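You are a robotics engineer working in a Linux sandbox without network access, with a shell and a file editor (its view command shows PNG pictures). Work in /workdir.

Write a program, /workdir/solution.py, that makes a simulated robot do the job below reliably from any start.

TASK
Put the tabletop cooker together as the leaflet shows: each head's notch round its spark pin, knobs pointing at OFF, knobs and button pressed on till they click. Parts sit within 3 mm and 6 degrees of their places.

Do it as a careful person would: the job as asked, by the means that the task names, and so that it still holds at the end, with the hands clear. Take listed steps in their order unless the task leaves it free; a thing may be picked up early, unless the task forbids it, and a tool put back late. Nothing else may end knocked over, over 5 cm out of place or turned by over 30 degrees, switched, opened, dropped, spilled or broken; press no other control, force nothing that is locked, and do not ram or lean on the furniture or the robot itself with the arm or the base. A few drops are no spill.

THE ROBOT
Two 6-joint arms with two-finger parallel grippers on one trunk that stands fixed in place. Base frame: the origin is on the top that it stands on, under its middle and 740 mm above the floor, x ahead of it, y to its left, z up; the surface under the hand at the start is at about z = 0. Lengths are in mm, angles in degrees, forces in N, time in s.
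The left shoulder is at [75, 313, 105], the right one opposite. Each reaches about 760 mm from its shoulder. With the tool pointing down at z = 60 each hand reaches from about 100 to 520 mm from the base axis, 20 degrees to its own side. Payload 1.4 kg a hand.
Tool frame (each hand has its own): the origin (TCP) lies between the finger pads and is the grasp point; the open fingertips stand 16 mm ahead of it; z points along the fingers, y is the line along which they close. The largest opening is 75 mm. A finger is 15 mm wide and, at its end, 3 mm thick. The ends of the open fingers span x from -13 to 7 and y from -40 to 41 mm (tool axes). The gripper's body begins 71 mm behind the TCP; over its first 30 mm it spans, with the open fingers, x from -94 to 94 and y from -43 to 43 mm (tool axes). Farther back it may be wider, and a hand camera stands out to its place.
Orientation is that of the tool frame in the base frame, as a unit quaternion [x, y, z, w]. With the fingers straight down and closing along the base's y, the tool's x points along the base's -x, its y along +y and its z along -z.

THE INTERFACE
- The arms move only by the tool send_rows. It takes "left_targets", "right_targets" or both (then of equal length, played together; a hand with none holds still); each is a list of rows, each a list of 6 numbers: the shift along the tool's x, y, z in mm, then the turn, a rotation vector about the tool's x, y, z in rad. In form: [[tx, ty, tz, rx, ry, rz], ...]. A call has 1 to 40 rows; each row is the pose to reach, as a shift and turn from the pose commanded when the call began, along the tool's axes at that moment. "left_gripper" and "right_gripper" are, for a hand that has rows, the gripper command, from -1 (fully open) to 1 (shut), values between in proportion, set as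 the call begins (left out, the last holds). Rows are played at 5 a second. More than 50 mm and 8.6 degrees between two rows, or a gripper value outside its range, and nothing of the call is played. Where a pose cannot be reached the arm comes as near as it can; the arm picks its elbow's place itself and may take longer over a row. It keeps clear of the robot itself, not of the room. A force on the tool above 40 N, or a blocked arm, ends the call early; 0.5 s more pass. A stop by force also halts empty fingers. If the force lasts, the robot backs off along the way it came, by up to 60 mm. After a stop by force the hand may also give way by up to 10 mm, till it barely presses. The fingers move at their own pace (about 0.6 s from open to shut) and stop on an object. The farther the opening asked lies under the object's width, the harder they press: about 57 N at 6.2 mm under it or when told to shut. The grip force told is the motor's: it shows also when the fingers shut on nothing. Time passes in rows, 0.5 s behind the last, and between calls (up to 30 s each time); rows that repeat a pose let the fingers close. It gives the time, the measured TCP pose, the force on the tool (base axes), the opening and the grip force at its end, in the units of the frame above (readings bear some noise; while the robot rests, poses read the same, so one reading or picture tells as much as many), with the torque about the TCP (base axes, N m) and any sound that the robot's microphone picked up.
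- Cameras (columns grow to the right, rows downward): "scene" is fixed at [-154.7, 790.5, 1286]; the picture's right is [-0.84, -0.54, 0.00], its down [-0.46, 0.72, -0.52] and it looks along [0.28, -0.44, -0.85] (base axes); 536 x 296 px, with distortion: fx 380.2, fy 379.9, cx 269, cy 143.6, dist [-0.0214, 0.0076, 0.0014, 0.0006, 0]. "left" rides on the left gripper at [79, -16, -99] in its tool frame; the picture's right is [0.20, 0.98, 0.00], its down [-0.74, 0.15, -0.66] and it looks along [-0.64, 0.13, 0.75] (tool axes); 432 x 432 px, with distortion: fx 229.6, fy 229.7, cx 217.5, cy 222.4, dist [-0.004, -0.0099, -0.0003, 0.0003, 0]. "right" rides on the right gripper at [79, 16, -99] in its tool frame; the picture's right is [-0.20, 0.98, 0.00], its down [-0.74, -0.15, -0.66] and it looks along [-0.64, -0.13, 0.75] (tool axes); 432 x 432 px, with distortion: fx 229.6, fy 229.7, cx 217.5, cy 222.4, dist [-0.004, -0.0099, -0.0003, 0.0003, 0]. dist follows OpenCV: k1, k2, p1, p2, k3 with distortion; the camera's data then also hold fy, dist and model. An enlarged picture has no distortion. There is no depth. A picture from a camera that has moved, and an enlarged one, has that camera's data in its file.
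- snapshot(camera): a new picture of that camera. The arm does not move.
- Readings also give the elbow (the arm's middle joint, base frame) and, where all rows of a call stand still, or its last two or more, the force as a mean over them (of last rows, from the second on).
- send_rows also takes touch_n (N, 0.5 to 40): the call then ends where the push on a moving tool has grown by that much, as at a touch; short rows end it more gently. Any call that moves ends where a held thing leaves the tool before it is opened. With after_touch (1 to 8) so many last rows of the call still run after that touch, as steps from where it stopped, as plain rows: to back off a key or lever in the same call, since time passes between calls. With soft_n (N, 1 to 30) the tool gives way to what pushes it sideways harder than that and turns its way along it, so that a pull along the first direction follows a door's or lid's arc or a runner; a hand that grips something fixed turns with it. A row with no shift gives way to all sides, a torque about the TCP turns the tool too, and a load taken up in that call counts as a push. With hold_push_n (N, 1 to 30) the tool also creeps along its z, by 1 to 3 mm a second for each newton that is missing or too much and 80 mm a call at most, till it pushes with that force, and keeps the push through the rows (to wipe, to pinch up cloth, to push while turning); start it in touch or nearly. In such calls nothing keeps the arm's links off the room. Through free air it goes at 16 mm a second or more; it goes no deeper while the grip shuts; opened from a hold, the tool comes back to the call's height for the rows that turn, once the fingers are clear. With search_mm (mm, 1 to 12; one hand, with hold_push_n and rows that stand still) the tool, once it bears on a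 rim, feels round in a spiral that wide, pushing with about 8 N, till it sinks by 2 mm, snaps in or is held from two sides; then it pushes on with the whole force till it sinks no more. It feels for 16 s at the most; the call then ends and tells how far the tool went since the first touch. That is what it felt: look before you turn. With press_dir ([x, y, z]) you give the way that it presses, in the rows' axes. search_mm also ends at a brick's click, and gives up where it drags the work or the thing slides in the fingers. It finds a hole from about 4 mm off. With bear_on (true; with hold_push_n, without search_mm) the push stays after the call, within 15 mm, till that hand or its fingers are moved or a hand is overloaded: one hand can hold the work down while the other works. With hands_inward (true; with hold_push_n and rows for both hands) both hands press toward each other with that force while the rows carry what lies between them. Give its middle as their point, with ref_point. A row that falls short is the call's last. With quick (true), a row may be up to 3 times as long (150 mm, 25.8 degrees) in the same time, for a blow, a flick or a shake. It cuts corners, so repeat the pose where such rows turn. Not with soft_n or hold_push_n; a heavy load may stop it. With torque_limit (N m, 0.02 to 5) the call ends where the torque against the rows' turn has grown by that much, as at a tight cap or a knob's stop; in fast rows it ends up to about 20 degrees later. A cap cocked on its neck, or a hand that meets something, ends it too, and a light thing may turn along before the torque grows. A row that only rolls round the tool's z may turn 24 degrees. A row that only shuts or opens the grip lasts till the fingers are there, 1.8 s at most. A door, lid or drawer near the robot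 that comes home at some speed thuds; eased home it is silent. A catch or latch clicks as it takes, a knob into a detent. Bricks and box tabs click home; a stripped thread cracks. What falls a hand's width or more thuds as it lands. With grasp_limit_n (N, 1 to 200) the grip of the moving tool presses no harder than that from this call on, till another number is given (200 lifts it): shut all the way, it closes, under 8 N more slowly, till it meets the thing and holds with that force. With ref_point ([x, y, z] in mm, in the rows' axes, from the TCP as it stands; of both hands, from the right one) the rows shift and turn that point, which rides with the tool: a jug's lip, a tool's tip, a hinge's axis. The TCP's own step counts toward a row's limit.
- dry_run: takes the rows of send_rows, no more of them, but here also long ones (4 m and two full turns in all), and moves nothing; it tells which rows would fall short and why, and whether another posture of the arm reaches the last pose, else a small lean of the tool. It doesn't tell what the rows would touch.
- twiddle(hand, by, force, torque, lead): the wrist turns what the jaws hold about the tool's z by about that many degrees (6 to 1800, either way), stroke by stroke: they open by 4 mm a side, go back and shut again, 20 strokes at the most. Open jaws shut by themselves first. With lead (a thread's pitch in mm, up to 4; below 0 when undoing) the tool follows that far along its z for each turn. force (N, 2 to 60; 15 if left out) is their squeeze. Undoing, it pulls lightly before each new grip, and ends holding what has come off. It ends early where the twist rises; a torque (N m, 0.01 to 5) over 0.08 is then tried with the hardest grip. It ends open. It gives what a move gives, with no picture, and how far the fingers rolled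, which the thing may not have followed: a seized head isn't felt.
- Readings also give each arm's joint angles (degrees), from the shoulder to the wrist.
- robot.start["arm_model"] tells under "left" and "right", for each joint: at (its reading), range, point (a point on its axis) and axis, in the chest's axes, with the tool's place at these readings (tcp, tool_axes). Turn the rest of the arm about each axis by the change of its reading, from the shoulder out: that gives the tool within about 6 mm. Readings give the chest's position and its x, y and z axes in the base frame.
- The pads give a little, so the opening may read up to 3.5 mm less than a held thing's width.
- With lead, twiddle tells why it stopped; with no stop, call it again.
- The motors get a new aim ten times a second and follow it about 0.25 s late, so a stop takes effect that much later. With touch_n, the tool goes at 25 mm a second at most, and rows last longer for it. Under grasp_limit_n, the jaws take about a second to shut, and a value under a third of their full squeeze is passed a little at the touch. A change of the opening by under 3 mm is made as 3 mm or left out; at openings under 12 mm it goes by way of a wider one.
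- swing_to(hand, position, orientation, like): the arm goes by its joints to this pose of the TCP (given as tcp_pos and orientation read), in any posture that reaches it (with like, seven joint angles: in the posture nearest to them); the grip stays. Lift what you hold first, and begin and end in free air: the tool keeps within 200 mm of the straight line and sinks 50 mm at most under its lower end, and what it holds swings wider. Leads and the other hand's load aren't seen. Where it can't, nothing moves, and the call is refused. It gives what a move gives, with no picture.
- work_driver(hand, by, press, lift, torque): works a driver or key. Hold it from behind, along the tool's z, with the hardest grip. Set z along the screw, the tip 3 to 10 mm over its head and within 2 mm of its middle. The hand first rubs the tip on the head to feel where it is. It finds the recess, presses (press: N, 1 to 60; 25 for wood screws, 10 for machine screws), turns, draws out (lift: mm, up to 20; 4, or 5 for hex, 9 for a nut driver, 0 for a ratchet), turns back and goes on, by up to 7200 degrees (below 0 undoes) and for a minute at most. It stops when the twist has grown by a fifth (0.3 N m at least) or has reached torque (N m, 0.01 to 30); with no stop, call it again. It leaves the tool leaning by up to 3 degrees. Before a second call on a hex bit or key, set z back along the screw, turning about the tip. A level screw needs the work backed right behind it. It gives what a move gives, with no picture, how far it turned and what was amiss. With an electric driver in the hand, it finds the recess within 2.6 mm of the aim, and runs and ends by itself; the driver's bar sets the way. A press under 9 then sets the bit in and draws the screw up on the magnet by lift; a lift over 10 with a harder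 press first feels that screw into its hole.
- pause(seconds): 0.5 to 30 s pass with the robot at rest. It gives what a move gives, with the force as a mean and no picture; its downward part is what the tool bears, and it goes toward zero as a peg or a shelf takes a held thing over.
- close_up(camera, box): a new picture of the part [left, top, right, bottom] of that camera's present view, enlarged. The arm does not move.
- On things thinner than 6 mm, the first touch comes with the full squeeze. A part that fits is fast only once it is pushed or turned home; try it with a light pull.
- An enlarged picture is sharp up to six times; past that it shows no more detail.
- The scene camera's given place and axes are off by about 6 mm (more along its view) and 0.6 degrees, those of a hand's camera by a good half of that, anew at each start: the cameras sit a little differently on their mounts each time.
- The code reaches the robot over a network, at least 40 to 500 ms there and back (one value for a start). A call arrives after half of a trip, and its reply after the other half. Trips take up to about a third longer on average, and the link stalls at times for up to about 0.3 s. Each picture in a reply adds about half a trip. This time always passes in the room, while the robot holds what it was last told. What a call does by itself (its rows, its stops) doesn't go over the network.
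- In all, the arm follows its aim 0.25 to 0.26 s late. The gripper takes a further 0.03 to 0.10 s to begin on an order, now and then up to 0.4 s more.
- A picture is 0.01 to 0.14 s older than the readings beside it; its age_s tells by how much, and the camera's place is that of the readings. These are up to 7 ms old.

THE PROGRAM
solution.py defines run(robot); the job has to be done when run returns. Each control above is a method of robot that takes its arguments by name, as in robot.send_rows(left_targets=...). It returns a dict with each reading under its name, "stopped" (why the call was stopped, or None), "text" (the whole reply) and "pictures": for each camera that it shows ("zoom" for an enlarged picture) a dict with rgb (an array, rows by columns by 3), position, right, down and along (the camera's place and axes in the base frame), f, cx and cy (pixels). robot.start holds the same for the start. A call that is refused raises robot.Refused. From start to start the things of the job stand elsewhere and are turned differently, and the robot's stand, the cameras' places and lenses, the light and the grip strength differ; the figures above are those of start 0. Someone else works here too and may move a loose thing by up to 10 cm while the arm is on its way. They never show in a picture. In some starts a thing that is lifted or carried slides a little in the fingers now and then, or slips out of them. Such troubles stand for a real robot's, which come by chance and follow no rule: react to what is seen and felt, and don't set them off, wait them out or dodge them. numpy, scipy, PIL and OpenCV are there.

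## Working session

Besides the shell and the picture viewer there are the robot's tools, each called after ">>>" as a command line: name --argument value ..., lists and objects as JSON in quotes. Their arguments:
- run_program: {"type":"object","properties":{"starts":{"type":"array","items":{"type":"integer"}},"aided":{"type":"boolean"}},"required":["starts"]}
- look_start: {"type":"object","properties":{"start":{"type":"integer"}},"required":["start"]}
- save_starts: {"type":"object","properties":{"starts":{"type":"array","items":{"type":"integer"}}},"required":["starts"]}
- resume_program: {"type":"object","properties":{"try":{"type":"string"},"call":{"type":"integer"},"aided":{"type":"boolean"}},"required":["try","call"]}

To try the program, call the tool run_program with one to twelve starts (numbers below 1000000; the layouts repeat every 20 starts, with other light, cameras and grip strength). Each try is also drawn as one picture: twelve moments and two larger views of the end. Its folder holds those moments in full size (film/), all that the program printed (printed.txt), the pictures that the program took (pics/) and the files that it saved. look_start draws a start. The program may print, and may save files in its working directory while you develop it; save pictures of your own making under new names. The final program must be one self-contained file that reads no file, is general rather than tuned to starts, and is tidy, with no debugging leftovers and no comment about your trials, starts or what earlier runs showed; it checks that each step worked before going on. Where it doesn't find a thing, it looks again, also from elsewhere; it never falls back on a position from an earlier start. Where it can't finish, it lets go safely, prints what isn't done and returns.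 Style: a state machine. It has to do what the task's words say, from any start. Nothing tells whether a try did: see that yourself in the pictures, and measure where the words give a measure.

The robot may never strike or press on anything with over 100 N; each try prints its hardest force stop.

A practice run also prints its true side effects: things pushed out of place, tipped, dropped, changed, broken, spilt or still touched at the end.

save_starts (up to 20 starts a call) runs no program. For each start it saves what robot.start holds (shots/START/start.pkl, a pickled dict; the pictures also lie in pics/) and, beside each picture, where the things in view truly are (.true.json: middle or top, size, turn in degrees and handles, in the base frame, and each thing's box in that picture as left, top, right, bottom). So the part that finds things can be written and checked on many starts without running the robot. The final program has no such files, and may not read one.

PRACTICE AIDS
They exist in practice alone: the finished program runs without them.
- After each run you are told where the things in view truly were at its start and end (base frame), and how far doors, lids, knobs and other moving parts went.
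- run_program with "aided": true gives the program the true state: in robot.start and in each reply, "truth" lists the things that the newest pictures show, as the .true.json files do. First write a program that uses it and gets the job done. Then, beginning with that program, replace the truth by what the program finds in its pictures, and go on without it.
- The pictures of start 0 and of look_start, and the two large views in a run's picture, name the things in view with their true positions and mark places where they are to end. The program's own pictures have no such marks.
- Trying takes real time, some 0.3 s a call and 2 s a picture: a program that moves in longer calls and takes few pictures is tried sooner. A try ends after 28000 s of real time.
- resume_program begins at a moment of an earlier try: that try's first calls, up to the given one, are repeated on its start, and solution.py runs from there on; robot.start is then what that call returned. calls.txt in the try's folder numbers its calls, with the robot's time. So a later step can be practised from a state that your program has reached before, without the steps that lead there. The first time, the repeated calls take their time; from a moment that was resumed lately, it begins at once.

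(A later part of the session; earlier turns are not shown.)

>>> run_program --starts '[120,121,122,123,124,125,126,127,128,129,130,131]'

```text
start 120: the program ran to its end; ended at 811 s after 766 calls; force stops 0; side effects: none; picture: runs/027_start120/film.png
truly, at the start (base frame, mm): tabletop cooker middle [358.0, 130.0, 41.0], turned -90.0 degrees; drip ring middle [220.0, 548.0, 14.0], turned -171.0 degrees; burner head middle [413.0, 362.0, 20.0], turned -115.0 degrees; flame ring middle [373.0, 558.0, 17.0], turned 47.0 degrees; burner lid middle [204.0, 338.0, 12.0], turned -6.0 degrees; pan support middle [522.0, 516.0, 28.0], turned -85.0 degrees; drip ring middle [244.0, -268.0, 16.0], turned -27.0 degrees; burner head middle [398.0, -110.0, 20.0], turned -68.0 degrees; flame ring middle [454.0, -198.0, 17.0], turned 33.0 degrees; burner lid middle [253.0, -80.0, 16.0], turned -80.0 degrees; pan support middle [452.0, -316.0, 28.0], turned -104.0 degrees; cooker knob middle [585.0, 376.0, 14.0], turned 85.0 degrees; cooker knob middle [529.0, -140.0, 19.0], turned -98.0 degrees; spark button middle [365.0, 488.0, 19.0], turned 72.0 degrees; drying board middle [353.0, -191.0, 5.0], turned -93.0 degrees; drying board middle [373.0, 445.0, 5.0], turned -90.0 degrees
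truly, at the end (base frame, mm): tabletop cooker middle [358.0, 130.0, 41.0], turned -90.0 degrees; drip ring middle [386.0, 208.0, 62.0], turned 99.0 degrees; burner head middle [386.0, 208.0, 70.0], turned -90.0 degrees; flame ring middle [387.0, 208.0, 81.0], turned 2.0 degrees; burner lid middle [387.0, 208.0, 88.0], turned 116.0 degrees; pan support middle [386.0, 208.0, 79.0], turned -90.0 degrees; drip ring middle [386.0, 51.0, 62.0], turned -15.0 degrees; burner head middle [386.0, 52.0, 70.0], turned -90.0 degrees; flame ring middle [386.0, 52.0, 81.0], turned 63.0 degrees; burner lid middle [386.0, 52.0, 88.0], turned -65.0 degrees; pan support middle [386.0, 52.0, 79.0], turned 0.0 degrees; cooker knob middle [268.0, 208.0, 72.0], turned -90.0 degrees; cooker knob middle [268.0, 52.0, 72.0], turned -90.0 degrees; spark button middle [268.0, 130.0, 67.0], turned 0.0 degrees; drying board middle [353.0, -191.0, 5.0], turned -93.0 degrees; drying board middle [373.0, 445.0, 5.0], turned -90.0 degrees
GRASP: the spark button is no longer where it was
The cooker is put together.

start 121: the program ran to its end; ended at 795 s after 565 calls; force stops 0; side effects: none; picture: runs/027_start121/film.png
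truly, at the start (base frame, mm): tabletop cooker middle [344.0, 76.0, 41.0], turned -92.0 degrees; drip ring middle [311.0, 485.0, 16.0], turned 101.0 degrees; burner head middle [413.0, 312.0, 20.0], turned -115.0 degrees; flame ring middle [313.0, 329.0, 17.0], turned 77.0 degrees; burner lid middle [208.0, 295.0, 14.0], turned 27.0 degrees; pan support middle [483.0, 528.0, 28.0], turned 93.0 degrees; drip ring middle [283.0, -338.0, 16.0], turned -27.0 degrees; burner head middle [413.0, -152.0, 20.0], turned -65.0 degrees; flame ring middle [324.0, -153.0, 17.0], turned 57.0 degrees; burner lid middle [216.0, -163.0, 16.0], turned 124.0 degrees; pan support middle [466.0, -363.0, 28.0], turned 159.0 degrees; cooker knob middle [484.0, 332.0, 24.0], turned -100.0 degrees; cooker knob middle [493.0, -152.0, 24.0], turned -90.0 degrees; spark button middle [304.0, 387.0, 19.0], turned 24.0 degrees; drying board middle [373.0, -235.0, 5.0], turned -90.0 degrees; drying board middle [373.0, 395.0, 5.0], turned -90.0 degrees
truly, at the end (base frame, mm): tabletop cooker middle [344.0, 76.0, 41.0], turned -92.0 degrees; drip ring middle [375.0, 153.0, 62.0], turned 35.0 degrees; burner head middle [375.0, 153.0, 70.0], turned -92.0 degrees; flame ring middle [375.0, 152.0, 81.0], turned 45.0 degrees; burner lid middle [375.0, 152.0, 88.0], turned -19.0 degrees; pan support middle [376.0, 152.0, 79.0], turned 88.0 degrees; drip ring middle [369.0, -4.0, 62.0], turned 12.0 degrees; burner head middle [369.0, -4.0, 70.0], turned -92.0 degrees; flame ring middle [369.0, -4.0, 81.0], turned 71.0 degrees; burner lid middle [370.0, -4.0, 88.0], turned 122.0 degrees; pan support middle [369.0, -4.0, 79.0], turned 178.0 degrees; cooker knob middle [257.0, 157.0, 72.0], turned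 -92.0 degrees; cooker knob middle [251.0, 1.0, 72.0], turned -92.0 degrees; spark button middle [254.0, 79.0, 67.0], turned -39.0 degrees; drying board middle [373.0, -235.0, 5.0], turned -90.0 degrees; drying board middle [373.0, 395.0, 5.0], turned -90.0 degrees
The cooker is put together.

start 122: the program ran to its end; ended at 645 s after 526 calls; force stops 0; side effects: none; picture: runs/027_start122/film.png
truly, at the start (base frame, mm): tabletop cooker middle [381.0, 87.0, 41.0], turned -88.0 degrees; drip ring middle [234.0, 459.0, 16.0], turned -90.0 degrees; burner head middle [413.0, 312.0, 20.0], turned -115.0 degrees; flame ring middle [333.0, 312.0, 17.0], turned -90.0 degrees; burner lid middle [253.0, 312.0, 16.0], turned -90.0 degrees; pan support middle [438.0, 442.0, 33.0], turned -173.0 degrees; drip ring middle [204.0, -339.0, 16.0], turned 53.0 degrees; burner head middle [380.0, -163.0, 20.0], turned -69.0 degrees; flame ring middle [358.0, -279.0, 17.0], turned -4.0 degrees; burner lid middle [220.0, -152.0, 16.0], turned -94.0 degrees; pan support middle [457.0, -323.0, 28.0], turned -92.0 degrees; cooker knob middle [557.0, 393.0, 14.0], turned -86.0 degrees; cooker knob middle [459.0, -169.0, 24.0], turned -94.0 degrees; spark button middle [325.0, 471.0, 19.0], turned -38.0 degrees; drying board middle [334.0, -243.0, 5.0], turned -94.0 degrees; drying board middle [373.0, 395.0, 5.0], turned -90.0 degrees
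truly, at the end (base frame, mm): tabletop cooker middle [381.0, 87.0, 41.0], turned -88.0 degrees; drip ring middle [406.0, 167.0, 62.0], turned -144.0 degrees; burner head middle [406.0, 166.0, 70.0], turned -87.0 degrees; flame ring middle [407.0, 166.0, 81.0], turned -117.0 degrees; burner lid middle [407.0, 166.0, 88.0], turned -117.0 degrees; pan support middle [406.0, 167.0, 79.0], turned -178.0 degrees; drip ring middle [413.0, 10.0, 62.0], turned 148.0 degrees; burner head middle [413.0, 10.0, 70.0], turned -87.0 degrees; flame ring middle [412.0, 10.0, 81.0], turned 28.0 degrees; burner lid middle [412.0, 10.0, 88.0], turned -62.0 degrees; pan support middle [413.0, 10.0, 79.0], turned -87.0 degrees; cooker knob middle [288.0, 161.0, 72.0], turned -88.0 degrees; cooker knob middle [294.0, 6.0, 72.0], turned -88.0 degrees; spark button middle [291.0, 84.0, 67.0], turned -111.0 degrees; drying board middle [334.0, -243.0, 5.0], turned -94.0 degrees; drying board middle [373.0, 395.0, 5.0], turned -90.0 degrees
The cooker is put together.

start 123: the program ran to its end; ended at 679 s after 568 calls; force stops 0; side effects: none; picture: runs/027_start123/film.png
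truly, at the start (base frame, mm): tabletop cooker middle [370.0, 75.0, 41.0], turned -93.0 degrees; drip ring middle [254.0, 482.0, 16.0], turned -72.0 degrees; burner head middle [400.0, 358.0, 20.0], turned 91.0 degrees; flame ring middle [331.0, 327.0, 17.0], turned -90.0 degrees; burner lid middle [206.0, 311.0, 14.0], turned -129.0 degrees; pan support middle [423.0, 481.0, 33.0], turned 162.0 degrees; drip ring middle [280.0, -329.0, 16.0], turned -139.0 degrees; burner head middle [413.0, -152.0, 20.0], turned -65.0 degrees; flame ring middle [333.0, -152.0, 17.0], turned -90.0 degrees; burner lid middle [258.0, -165.0, 16.0], turned 31.0 degrees; pan support middle [462.0, -367.0, 28.0], turned -85.0 degrees; cooker knob middle [491.0, 355.0, 24.0], turned 170.0 degrees; cooker knob middle [496.0, -187.0, 24.0], turned -90.0 degrees; drying board middle [373.0, -235.0, 5.0], turned -90.0 degrees; drying board middle [371.0, 410.0, 5.0], turned -90.0 degrees; cooker leaflet middle [643.0, 80.0, 133.0], turned -90.0 degrees
truly, at the end (base frame, mm): tabletop cooker middle [370.0, 75.0, 41.0], turned -93.0 degrees; drip ring middle [403.0, 151.0, 62.0], turned -140.0 degrees; burner head middle [403.0, 151.0, 70.0], turned -94.0 degrees; flame ring middle [403.0, 151.0, 81.0], turned -123.0 degrees; burner lid middle [403.0, 151.0, 88.0], turned -163.0 degrees; pan support middle [403.0, 151.0, 79.0], turned 177.0 degrees; drip ring middle [394.0, -5.0, 62.0], turned -101.0 degrees; burner head middle [394.0, -5.0, 70.0], turned -93.0 degrees; flame ring middle [394.0, -5.0, 81.0], turned -79.0 degrees; burner lid middle [394.0, -5.0, 88.0], turned 43.0 degrees; pan support middle [394.0, -5.0, 79.0], turned -93.0 degrees; cooker knob middle [285.0, 158.0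, 72.0], turned -93.0 degrees; cooker knob middle [276.0, 3.0, 72.0], turned -93.0 degrees; spark button middle [280.0, 81.0, 67.0], turned -174.0 degrees; drying board middle [373.0, -235.0, 5.0], turned -90.0 degrees; drying board middle [371.0, 410.0, 5.0], turned -90.0 degrees
The cooker is put together.

start 124: the program ran to its end; ended at 1085 s after 721 calls; force stops 0; side effects: none; picture: runs/027_start124/film.png
truly, at the start (base frame, mm): tabletop cooker middle [358.0, 130.0, 41.0], turned -90.0 degrees; drip ring middle [231.0, 573.0, 13.0], turned 107.0 degrees; burner head middle [413.0, 362.0, 20.0], turned -115.0 degrees; flame ring middle [324.0, 353.0, 17.0], turned -68.0 degrees; burner lid middle [209.0, 346.0, 14.0], turned -32.0 degrees; pan support middle [526.0, 529.0, 28.0], turned 144.0 degrees; drip ring middle [334.0, -226.0, 16.0], turned -124.0 degrees; burner head middle [413.0, -102.0, 20.0], turned -65.0 degrees; burner lid middle [205.0, -100.0, 13.0], turned -128.0 degrees; pan support middle [497.0, -247.0, 28.0], turned 169.0 degrees; cooker knob middle [566.0, 401.0, 14.0], turned 64.0 degrees; cooker knob middle [493.0, -102.0, 24.0], turned -90.0 degrees; spark button middle [361.0, 425.0, 19.0], turned -90.0 degrees; drying board middle [373.0, -185.0, 5.0], turned -90.0 degrees; drying board middle [373.0, 445.0, 5.0], turned -90.0 degrees; cooker leaflet middle [643.0, 130.0, 133.0], turned -90.0 degrees
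truly, at the end (base frame, mm): tabletop cooker middle [358.0, 130.0, 41.0], turned -90.0 degrees; drip ring middle [386.0, 208.0, 62.0], turned 20.0 degrees; burner head middle [386.0, 208.0, 70.0], turned -90.0 degrees; flame ring middle [387.0, 208.0, 81.0], turned -97.0 degrees; burner lid middle [387.0, 209.0, 88.0], turned -84.0 degrees; pan support middle [386.0, 208.0, 79.0], turned 90.0 degrees; drip ring middle [386.0, 52.0, 62.0], turned -97.0 degrees; burner head middle [387.0, 52.0, 70.0], turned -90.0 degrees; flame ring middle [387.0, 52.0, 81.0], turned 142.0 degrees; burner lid middle [387.0, 52.0, 88.0], turned -12.0 degrees; pan support middle [386.0, 52.0, 79.0], turned -180.0 degrees; cooker knob middle [268.0, 208.0, 72.0], turned -91.0 degrees; cooker knob middle [268.0, 52.0, 72.0], turned -89.0 degrees; drying board middle [373.0, -185.0, 5.0], turned -90.0 degrees; drying board middle [373.0, 445.0, 5.0], turned -90.0 degrees; cooker leaflet middle [643.0, 130.0, 133.0], turned -90.0 degrees
GRASP: the burner head is no longer where it was
The cooker is put together.

start 125: the program ran to its end; ended at 704 s after 580 calls; force stops 0; side effects: none; picture: runs/027_start125/film.png
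truly, at the start (base frame, mm): tabletop cooker middle [391.0, 75.0, 41.0], turned -90.0 degrees; burner head middle [408.0, 330.0, 20.0], turned 159.0 degrees; burner lid middle [300.0, 380.0, 16.0], turned 179.0 degrees; pan support middle [468.0, 537.0, 28.0], turned -108.0 degrees; drip ring middle [311.0, -365.0, 16.0], turned -177.0 degrees; burner head middle [397.0, -192.0, 20.0], turned -111.0 degrees; burner lid middle [527.0, -254.0, 12.0], turned -19.0 degrees; pan support middle [482.0, -365.0, 28.0], turned -92.0 degrees; cooker knob middle [485.0, 314.0, 24.0], turned -91.0 degrees; cooker knob middle [479.0, -173.0, 24.0], turned -91.0 degrees; drying board middle [357.0, -254.0, 5.0], turned -91.0 degrees; drying board middle [366.0, 398.0, 5.0], turned -91.0 degrees; cooker leaflet middle [639.0, 53.0, 133.0], turned -90.0 degrees
truly, at the end (base frame, mm): tabletop cooker middle [391.0, 75.0, 41.0], turned -90.0 degrees; drip ring middle [418.0, 153.0, 62.0], turned 167.0 degrees; burner head middle [418.0, 153.0, 70.0], turned -89.0 degrees; flame ring middle [418.0, 153.0, 81.0], turned 161.0 degrees; burner lid middle [418.0, 153.0, 88.0], turned 136.0 degrees; pan support middle [418.0, 153.0, 79.0], turned -179.0 degrees; drip ring middle [420.0, -3.0, 62.0], turned -120.0 degrees; burner head middle [419.0, -3.0, 70.0], turned -89.0 degrees; flame ring middle [420.0, -3.0, 81.0], turned -18.0 degrees; burner lid middle [420.0, -3.0, 88.0], turned 11.0 degrees; pan support middle [420.0, -4.0, 79.0], turned -90.0 degrees; cooker knob middle [300.0, 152.0, 72.0], turned -90.0 degrees; cooker knob middle [301.0, -4.0, 72.0], turned -89.0 degrees; spark button middle [301.0, 74.0, 67.0], turned 100.0 degrees; drying board middle [357.0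, -254.0, 5.0], turned -91.0 degrees; drying board middle [366.0, 398.0, 5.0], turned -91.0 degrees
The cooker is put together.

start 126: the program ran to its end; ended at 845 s after 625 calls; force stops 0; side effects: none; picture: runs/027_start126/film.png
truly, at the start (base frame, mm): tabletop cooker middle [331.0, 125.0, 41.0], turned -93.0 degrees; drip ring middle [232.0, 566.0, 16.0], turned 127.0 degrees; burner head middle [363.0, 362.0, 20.0], turned -115.0 degrees; flame ring middle [283.0, 362.0, 17.0], turned -90.0 degrees; burner lid middle [169.0, 343.0, 16.0], turned -170.0 degrees; pan support middle [401.0, 535.0, 28.0], turned -93.0 degrees; drip ring middle [227.0, -276.0, 16.0], turned 5.0 degrees; burner head middle [415.0, -154.0, 20.0], turned -100.0 degrees; burner lid middle [175.0, -111.0, 16.0], turned -67.0 degrees; pan support middle [411.0, -295.0, 28.0], turned 26.0 degrees; cooker knob middle [463.0, 372.0, 24.0], turned -90.0 degrees; cooker knob middle [493.0, -117.0, 20.0], turned -5.0 degrees; spark button middle [311.0, 425.0, 19.0], turned -90.0 degrees; drying board middle [323.0, 445.0, 5.0], turned -90.0 degrees; drying board middle [323.0, -185.0, 5.0], turned -90.0 degrees; napkin middle [104.0, 839.0, 17.0], its own corners [[75.0, 813.0, 1.0], [20.0, 874.0, 10.0], [144.0, 982.0, 1.0], [176.0, 742.0, 4.0]], 32% lying open
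truly, at the end (base frame, mm): tabletop cooker middle [331.0, 125.0, 41.0], turned -93.0 degrees; drip ring middle [363.0, 201.0, 62.0], turned 52.0 degrees; burner head middle [363.0, 201.0, 70.0], turned -93.0 degrees; flame ring middle [363.0, 200.0, 81.0], turned -122.0 degrees; burner lid middle [363.0, 200.0, 88.0], turned 99.0 degrees; pan support middle [362.0, 201.0, 79.0], turned 177.0 degrees; drip ring middle [355.0, 46.0, 62.0], turned 20.0 degrees; burner head middle [355.0, 45.0, 70.0], turned -93.0 degrees; flame ring middle [355.0, 45.0, 81.0], turned 17.0 degrees; burner lid middle [355.0, 44.0, 88.0], turned -24.0 degrees; pan support middle [355.0, 46.0, 79.0], turned 87.0 degrees; cooker knob middle [244.0, 207.0, 72.0], turned -93.0 degrees; cooker knob middle [237.0, 51.0, 72.0], turned -93.0 degrees; spark button middle [241.0, 129.0, 67.0], turned -153.0 degrees; drying board middle [323.0, -185.0, 5.0], turned -90.0 degrees; drying board middle [323.0, 445.0, 5.0], turned -90.0 degrees
The cooker is put together.

start 127: the program ran to its end; ended at 748 s after 626 calls; force stops 0; side effects: none; picture: runs/027_start127/film.png
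truly, at the start (base frame, mm): tabletop cooker middle [373.0, 87.0, 41.0], turned -91.0 degrees; drip ring middle [211.0, 503.0, 14.0], turned -21.0 degrees; burner head middle [408.0, 320.0, 20.0], turned -116.0 degrees; flame ring middle [328.0, 321.0, 17.0], turned -91.0 degrees; burner lid middle [214.0, 358.0, 16.0], turned -100.0 degrees; pan support middle [432.0, 516.0, 28.0], turned -63.0 degrees; drip ring middle [259.0, -368.0, 14.0], turned 50.0 degrees; burner head middle [413.0, -152.0, 20.0], turned -65.0 degrees; flame ring middle [333.0, -152.0, 17.0], turned -90.0 degrees; burner lid middle [208.0, -186.0, 14.0], turned -66.0 degrees; pan support middle [480.0, -343.0, 28.0], turned 160.0 degrees; cooker knob middle [508.0, 352.0, 24.0], turned 99.0 degrees; cooker knob middle [493.0, -152.0, 24.0], turned -90.0 degrees; spark button middle [357.0, 384.0, 19.0], turned -91.0 degrees; drying board middle [373.0, -235.0, 5.0], turned -90.0 degrees; drying board middle [369.0, 404.0, 5.0], turned -91.0 degrees
truly, at the end (base frame, mm): tabletop cooker middle [373.0, 87.0, 41.0], turned -91.0 degrees; drip ring middle [402.0, 164.0, 62.0], turned -113.0 degrees; burner head middle [402.0, 164.0, 70.0], turned -91.0 degrees; flame ring middle [402.0, 164.0, 81.0], turned -107.0 degrees; burner lid middle [402.0, 164.0, 88.0], turned -101.0 degrees; pan support middle [402.0, 164.0, 79.0], turned -91.0 degrees; drip ring middle [400.0, 8.0, 62.0], turned 128.0 degrees; burner head middle [400.0, 8.0, 70.0], turned -91.0 degrees; flame ring middle [400.0, 8.0, 81.0], turned -75.0 degrees; burner lid middle [400.0, 7.0, 88.0], turned 41.0 degrees; pan support middle [400.0, 8.0, 79.0], turned 179.0 degrees; cooker knob middle [284.0, 166.0, 72.0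], turned -91.0 degrees; cooker knob middle [282.0, 10.0, 72.0], turned -91.0 degrees; spark button middle [283.0, 88.0, 67.0], turned -150.0 degrees; drying board middle [373.0, -235.0, 5.0], turned -90.0 degrees; drying board middle [369.0, 404.0, 5.0], turned -91.0 degrees
The cooker is put together.

start 128: the program ran to its end; ended at 784 s after 681 calls; force stops 0; side effects: none; picture: runs/027_start128/film.png
truly, at the start (base frame, mm): tabletop cooker middle [358.0, 80.0, 41.0], turned -90.0 degrees; drip ring middle [205.0, 480.0, 14.0], turned -145.0 degrees; burner head middle [409.0, 316.0, 20.0], turned -116.0 degrees; flame ring middle [310.0, 315.0, 17.0], turned 118.0 degrees; burner lid middle [228.0, 291.0, 16.0], turned -101.0 degrees; pan support middle [549.0, 430.0, 28.0], turned -126.0 degrees; drip ring middle [267.0, -337.0, 16.0], turned -97.0 degrees; burner head middle [413.0, -152.0, 20.0], turned -65.0 degrees; flame ring middle [333.0, -152.0, 17.0], turned -90.0 degrees; burner lid middle [205.0, -128.0, 13.0], turned 61.0 degrees; pan support middle [462.0, -298.0, 33.0], turned -9.0 degrees; cooker knob middle [489.0, 315.0, 24.0], turned -91.0 degrees; cooker knob middle [544.0, -185.0, 20.0], turned -160.0 degrees; spark button middle [379.0, 451.0, 19.0], turned 50.0 degrees; drying board middle [373.0, -235.0, 5.0], turned -90.0 degrees; drying board middle [370.0, 400.0, 5.0], turned -91.0 degrees
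truly, at the end (base frame, mm): tabletop cooker middle [358.0, 80.0, 41.0], turned -90.0 degrees; drip ring middle [386.0, 158.0, 62.0], turned 123.0 degrees; burner head middle [386.0, 158.0, 70.0], turned -90.0 degrees; flame ring middle [386.0, 157.0, 81.0], turned 105.0 degrees; burner lid middle [386.0, 157.0, 88.0], turned -161.0 degrees; pan support middle [386.0, 158.0, 79.0], turned 180.0 degrees; drip ring middle [386.0, 1.0, 62.0], turned -53.0 degrees; burner head middle [386.0, 2.0, 70.0], turned -90.0 degrees; flame ring middle [387.0, 2.0, 81.0], turned -75.0 degrees; burner lid middle [387.0, 1.0, 88.0], turned 149.0 degrees; pan support middle [386.0, 2.0, 79.0], turned 0.0 degrees; cooker knob middle [268.0, 158.0, 72.0], turned -90.0 degrees; cooker knob middle [268.0, 2.0, 72.0], turned -90.0 degrees; spark button middle [268.0, 80.0, 67.0], turned -22.0 degrees; drying board middle [373.0, -235.0, 5.0], turned -90.0 degrees; drying board middle [370.0, 400.0, 5.0], turned -91.0 degrees
GRASP: the drip ring is no longer where it was
The cooker is put together.

start 129: the program ran to its end; ended at 883 s after 609 calls; force stops 0; side effects: none; picture: runs/027_start129/film.png
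truly, at the start (base frame, mm): tabletop cooker middle [358.0, 130.0, 41.0], turned -90.0 degrees; drip ring middle [225.0, 554.0, 14.0], turned 35.0 degrees; burner head middle [413.0, 362.0, 20.0], turned -115.0 degrees; flame ring middle [278.0, 330.0, 17.0], turned -83.0 degrees; burner lid middle [253.0, 417.0, 16.0], turned -172.0 degrees; pan support middle [508.0, 532.0, 28.0], turned 19.0 degrees; drip ring middle [237.0, -263.0, 16.0], turned -50.0 degrees; burner head middle [365.0, -116.0, 20.0], turned 109.0 degrees; flame ring middle [354.0, -269.0, 17.0], turned -64.0 degrees; burner lid middle [269.0, -122.0, 16.0], turned -104.0 degrees; pan support middle [489.0, -223.0, 28.0], turned -94.0 degrees; cooker knob middle [524.0, 402.0, 24.0], turned -89.0 degrees; cooker knob middle [444.0, -93.0, 24.0], turned -88.0 degrees; spark button middle [360.0, 452.0, 19.0], turned -12.0 degrees; drying board middle [373.0, 445.0, 5.0], turned -90.0 degrees; drying board middle [327.0, -181.0, 5.0], turned -88.0 degrees
truly, at the end (base frame, mm): tabletop cooker middle [358.0, 130.0, 41.0], turned -90.0 degrees; drip ring middle [385.0, 208.0, 62.0], turned -52.0 degrees; burner head middle [386.0, 208.0, 70.0], turned -90.0 degrees; flame ring middle [386.0, 207.0, 81.0], turned -159.0 degrees; burner lid middle [386.0, 207.0, 88.0], turned 143.0 degrees; pan support middle [387.0, 208.0, 79.0], turned 0.0 degrees; drip ring middle [387.0, 52.0, 62.0], turned -18.0 degrees; burner head middle [386.0, 52.0, 70.0], turned -89.0 degrees; flame ring middle [385.0, 53.0, 81.0], turned -34.0 degrees; burner lid middle [385.0, 53.0, 88.0], turned -88.0 degrees; pan support middle [386.0, 52.0, 79.0], turned 0.0 degrees; cooker knob middle [268.0, 208.0, 72.0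], turned -90.0 degrees; cooker knob middle [268.0, 52.0, 72.0], turned -89.0 degrees; spark button middle [268.0, 130.0, 67.0], turned -86.0 degrees; drying board middle [327.0, -181.0, 5.0], turned -88.0 degrees; drying board middle [373.0, 445.0, 5.0], turned -90.0 degrees
GRASP: the drip ring is no longer where it was
The cooker is put together.

start 130: the program ran to its end; ended at 688 s after 607 calls; force stops 0; side effects: none; picture: runs/027_start130/film.png
truly, at the start (base frame, mm): tabletop cooker middle [358.0, 80.0, 41.0], turned -90.0 degrees; drip ring middle [234.0, 517.0, 15.0], turned -129.0 degrees; burner head middle [443.0, 323.0, 20.0], turned 118.0 degrees; flame ring middle [330.0, 312.0, 17.0], turned -86.0 degrees; burner lid middle [229.0, 291.0, 16.0], turned 56.0 degrees; pan support middle [417.0, 530.0, 28.0], turned 65.0 degrees; drip ring middle [266.0, -363.0, 15.0], turned -21.0 degrees; burner head middle [409.0, -166.0, 20.0], turned -70.0 degrees; flame ring middle [329.0, -159.0, 17.0], turned -95.0 degrees; pan support middle [434.0, -326.0, 33.0], turned 7.0 degrees; cooker knob middle [537.0, 370.0, 20.0], turned 104.0 degrees; cooker knob middle [518.0, -200.0, 24.0], turned -36.0 degrees; spark button middle [329.0, 370.0, 19.0], turned 176.0 degrees; drying board middle [362.0, -245.0, 5.0], turned -95.0 degrees; drying board middle [364.0, 398.0, 5.0], turned -86.0 degrees; cooker leaflet middle [643.0, 80.0, 133.0], turned -90.0 degrees
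truly, at the end (base frame, mm): tabletop cooker middle [358.0, 80.0, 41.0], turned -90.0 degrees; drip ring middle [386.0, 157.0, 62.0], turned 143.0 degrees; burner head middle [386.0, 158.0, 70.0], turned -90.0 degrees; flame ring middle [386.0, 158.0, 81.0], turned -103.0 degrees; burner lid middle [387.0, 158.0, 88.0], turned -3.0 degrees; pan support middle [386.0, 158.0, 79.0], turned 0.0 degrees; drip ring middle [386.0, 1.0, 62.0], turned 67.0 degrees; burner head middle [386.0, 2.0, 70.0], turned -90.0 degrees; flame ring middle [387.0, 1.0, 81.0], turned -79.0 degrees; burner lid middle [386.0, 2.0, 88.0], turned -149.0 degrees; pan support middle [386.0, 2.0, 79.0], turned 0.0 degrees; cooker knob middle [268.0, 2.0, 72.0], turned -90.0 degrees; spark button middle [268.0, 80.0, 67.0], turned 115.0 degrees; drying board middle [362.0, -245.0, 5.0], turned -95.0 degrees; drying board middle [364.0, 398.0, 5.0], turned -86.0 degrees; cooker leaflet middle [643.0, 80.0, 133.0], turned -90.0 degrees
The cooker is put together.

start 131: the program ran to its end; ended at 865 s after 602 calls; force stops 0; side effects: none; picture: runs/027_start131/film.png
truly, at the start (base frame, mm): tabletop cooker middle [358.0, 80.0, 41.0], turned -90.0 degrees; drip ring middle [224.0, 523.0, 13.0], turned -129.0 degrees; burner head middle [413.0, 312.0, 20.0], turned -115.0 degrees; flame ring middle [322.0, 285.0, 17.0], turned -118.0 degrees; burner lid middle [229.0, 338.0, 16.0], turned 103.0 degrees; pan support middle [472.0, 440.0, 33.0], turned 86.0 degrees; drip ring middle [213.0, -337.0, 15.0], turned 163.0 degrees; burner head middle [382.0, -169.0, 20.0], turned 41.0 degrees; burner lid middle [334.0, -254.0, 16.0], turned 89.0 degrees;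 pan support middle [460.0, -305.0, 33.0], turned 163.0 degrees; cooker knob middle [511.0, 320.0, 24.0], turned -157.0 degrees; cooker knob middle [487.0, -170.0, 24.0], turned -94.0 degrees; spark button middle [367.0, 466.0, 19.0], turned -27.0 degrees; drying board middle [362.0, -245.0, 5.0], turned -94.0 degrees; drying board middle [373.0, 395.0, 5.0], turned -90.0 degrees; cooker leaflet middle [645.0, 103.0, 133.0], turned -90.0 degrees
truly, at the end (base frame, mm): tabletop cooker middle [358.0, 80.0, 41.0], turned -90.0 degrees; drip ring middle [386.0, 158.0, 62.0], turned 143.0 degrees; burner head middle [386.0, 158.0, 70.0], turned -90.0 degrees; flame ring middle [386.0, 157.0, 81.0], turned 167.0 degrees; burner lid middle [385.0, 157.0, 88.0], turned 72.0 degrees; pan support middle [386.0, 158.0, 79.0], turned 90.0 degrees; drip ring middle [387.0, 2.0, 62.0], turned -91.0 degrees; burner head middle [386.0, 1.0, 70.0], turned -90.0 degrees; flame ring middle [386.0, 1.0, 81.0], turned -19.0 degrees; burner lid middle [386.0, 0.0, 88.0], turned 118.0 degrees; pan support middle [387.0, 2.0, 79.0], turned -180.0 degrees; cooker knob middle [268.0, 158.0, 72.0], turned -90.0 degrees; cooker knob middle [268.0, 2.0, 72.0], turned -90.0 degrees; spark button middle [268.0, 80.0, 67.0], turned -102.0 degrees; drying board middle [362.0, -245.0, 5.0], turned -94.0 degrees; drying board middle [373.0, 395.0, 5.0], turned -90.0 degrees
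GRASP: the burner head is no longer where it was
The cooker is put together.
```

View /workdir/runs/027_start124/film.png

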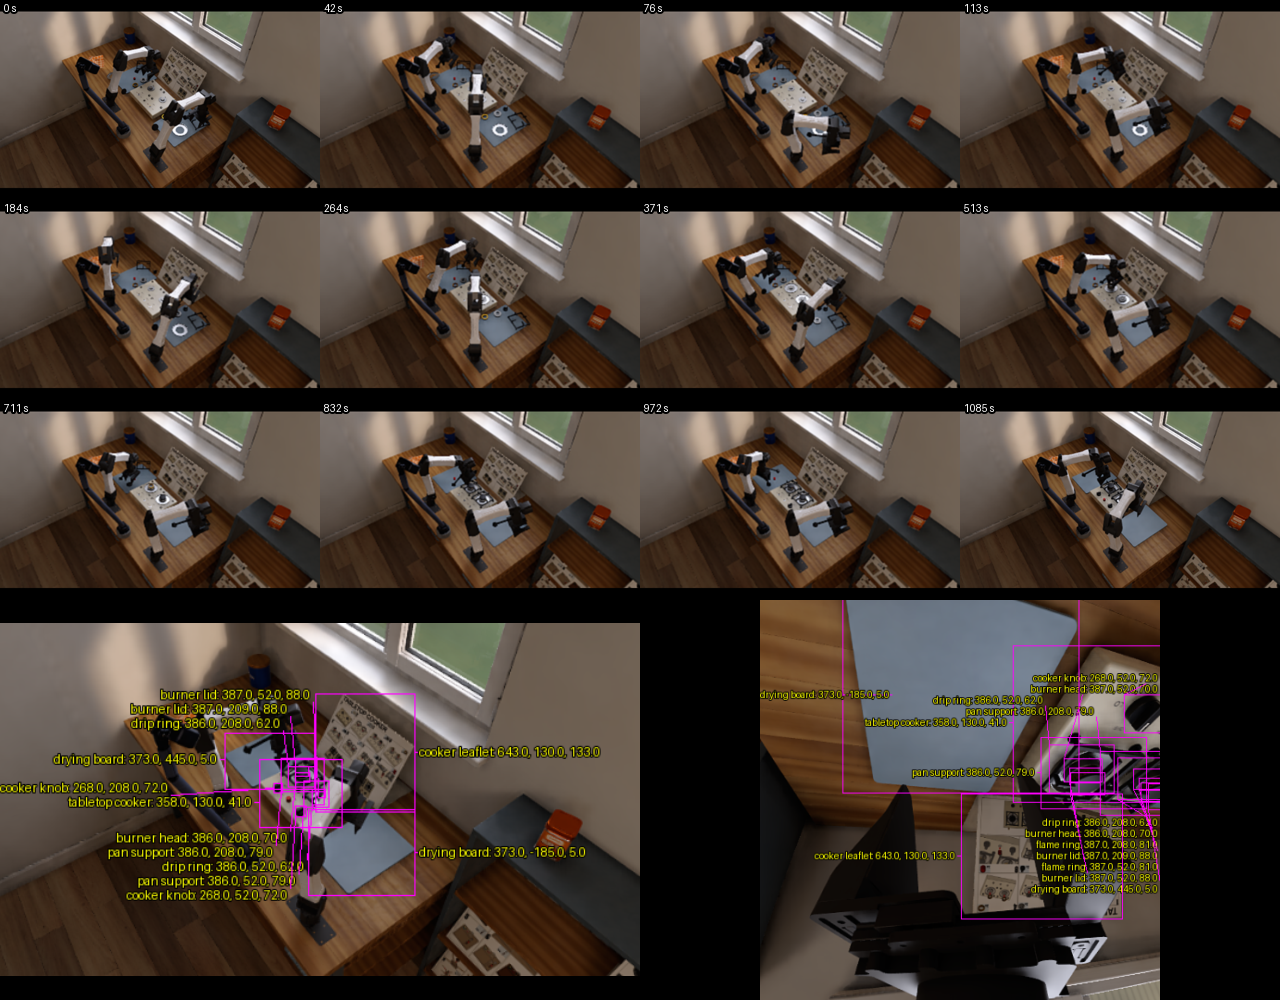

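View /workdir/runs/027_start130/film.png

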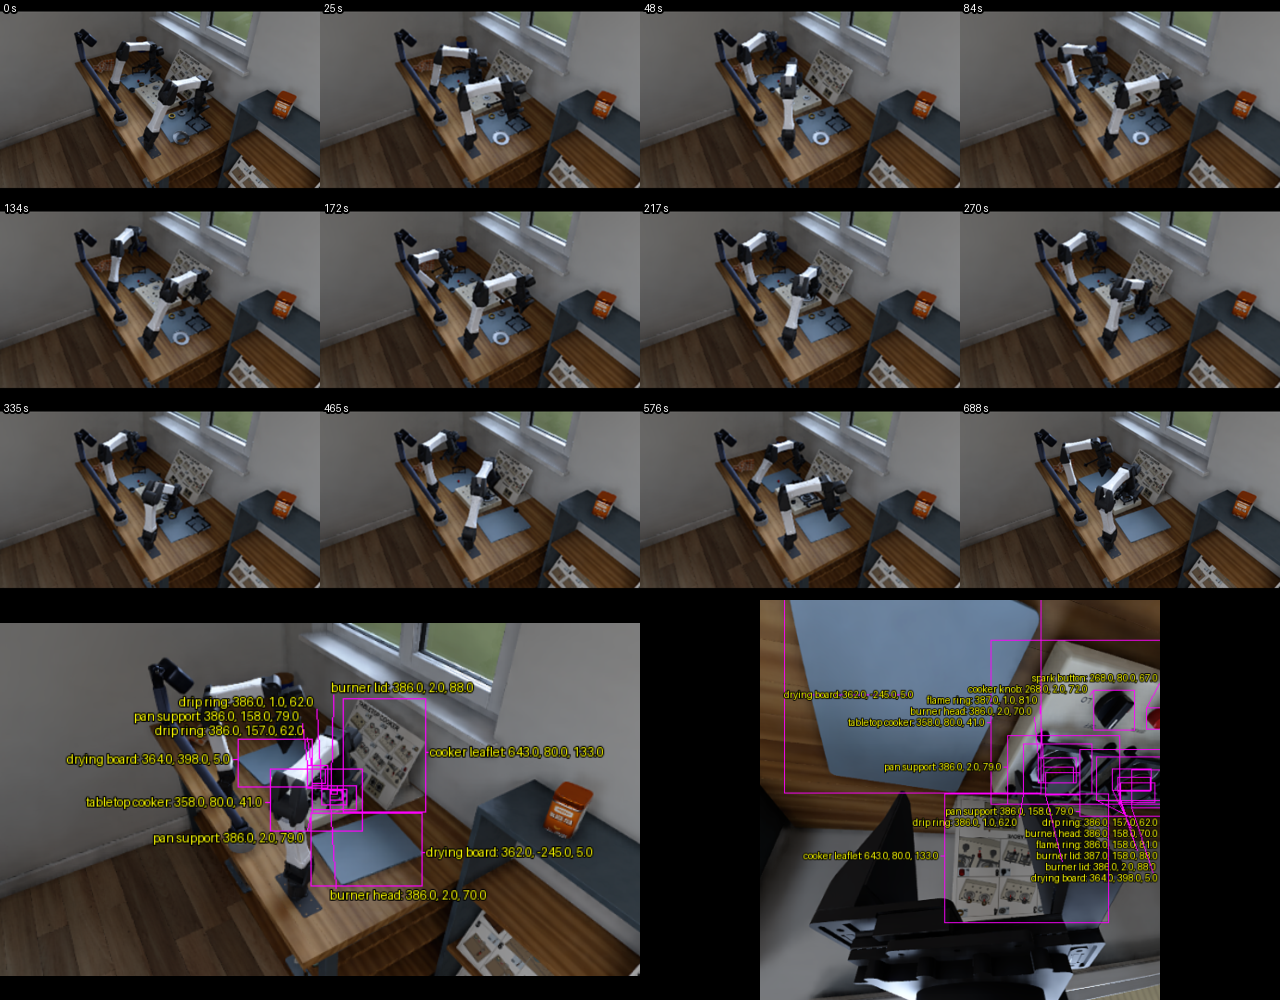

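```bash
cd /workdir; md5sum solution.py; ls runs/027_start124 runs/027_start124/film; for s in 124 130; do ls runs/027_start$s/pics/*.png | tail -24 | xargs -n1 basename | tr '\n' ' '; echo; done; tail -5 runs/027_start124/calls.txt | cut -c1-250; for s in $(seq 120 131); do echo "$s: $(cat runs/027_start$s/printed.txt | tr '\n' '|')"; done
```

```text
bfc4932d4f416a6330d43e5b300eed53  solution.py
runs/027_start124:
calls.txt
film
film.png
pics
printed.txt
solution.py

runs/027_start124/film:
00_0s.png
01_42s.png
02_76s.png
03_113s.png
04_184s.png
05_264s.png
06_371s.png
07_513s.png
08_711s.png
09_832s.png
10_972s.png
11_1085s.png
730_zoom.png 731_left.png 733_zoom.png 734_left.png 736_zoom.png 737_left.png 749_zoom.png 750_left.png 752_zoom.png 753_left.png 755_zoom.png 756_left.png 758_zoom.png 759_left.png 761_zoom.png 762_left.png 764_zoom.png 765_left.png 767_zoom.png 768_left.png 770_zoom.png 771_left.png 773_zoom.png 774_left.png 
599_left.png 604_zoom.png 610_zoom.png 611_left.png 613_zoom.png 614_left.png 626_zoom.png 627_left.png 629_zoom.png 630_left.png 632_zoom.png 633_left.png 635_zoom.png 636_left.png 639_zoom.png 640_left.png 642_zoom.png 643_left.png 645_zoom.png 646_left.png 648_zoom.png 649_left.png 651_zoom.png 652_left.png 
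717 1079.0 s send_rows
718 1079.4 s close_up
719 1080.0 s snapshot
720 1082.6 s send_rows
721 1084.7 s send_rows
120: GRASP: the spark button is no longer where it was|The cooker is put together.|
121: The cooker is put together.|
122: The cooker is put together.|
123: The cooker is put together.|
124: GRASP: the burner head is no longer where it was|The cooker is put together.|
125: The cooker is put together.|
126: The cooker is put together.|
127: The cooker is put together.|
128: GRASP: the drip ring is no longer where it was|The cooker is put together.|
129: GRASP: the drip ring is no longer where it was|The cooker is put together.|
130: The cooker is put together.|
131: GRASP: the burner head is no longer where it was|The cooker is put together.|
```

```bash
cd /workdir; python3 - <<'E'
from PIL import Image, ImageDraw
rows=[(124,['752_zoom','755_zoom','753_left','774_left']),(130,['632_zoom','635_zoom','633_left','652_left'])]
im=Image.new('RGB',(4*400,800))
for r,(s,ns) in enumerate(rows):
    for c,n in enumerate(ns):
        p=Image.open(f'runs/027_start{s}/pics/{n}.png').convert('RGB').resize((400,400))
        ImageDraw.Draw(p).text((4,4),f'{s} {n}',fill=(255,255,0)); im.paste(p,(c*400,r*400))
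im.save('dev/end_check.png')
E
md5sum solution.py runs/027_start124/solution.py; grep -nE "DBG|dbg|truth|pickle|open\(" solution.py | head
```

```text
bfc4932d4f416a6330d43e5b300eed53  solution.py
bfc4932d4f416a6330d43e5b300eed53  runs/027_start124/solution.py
```

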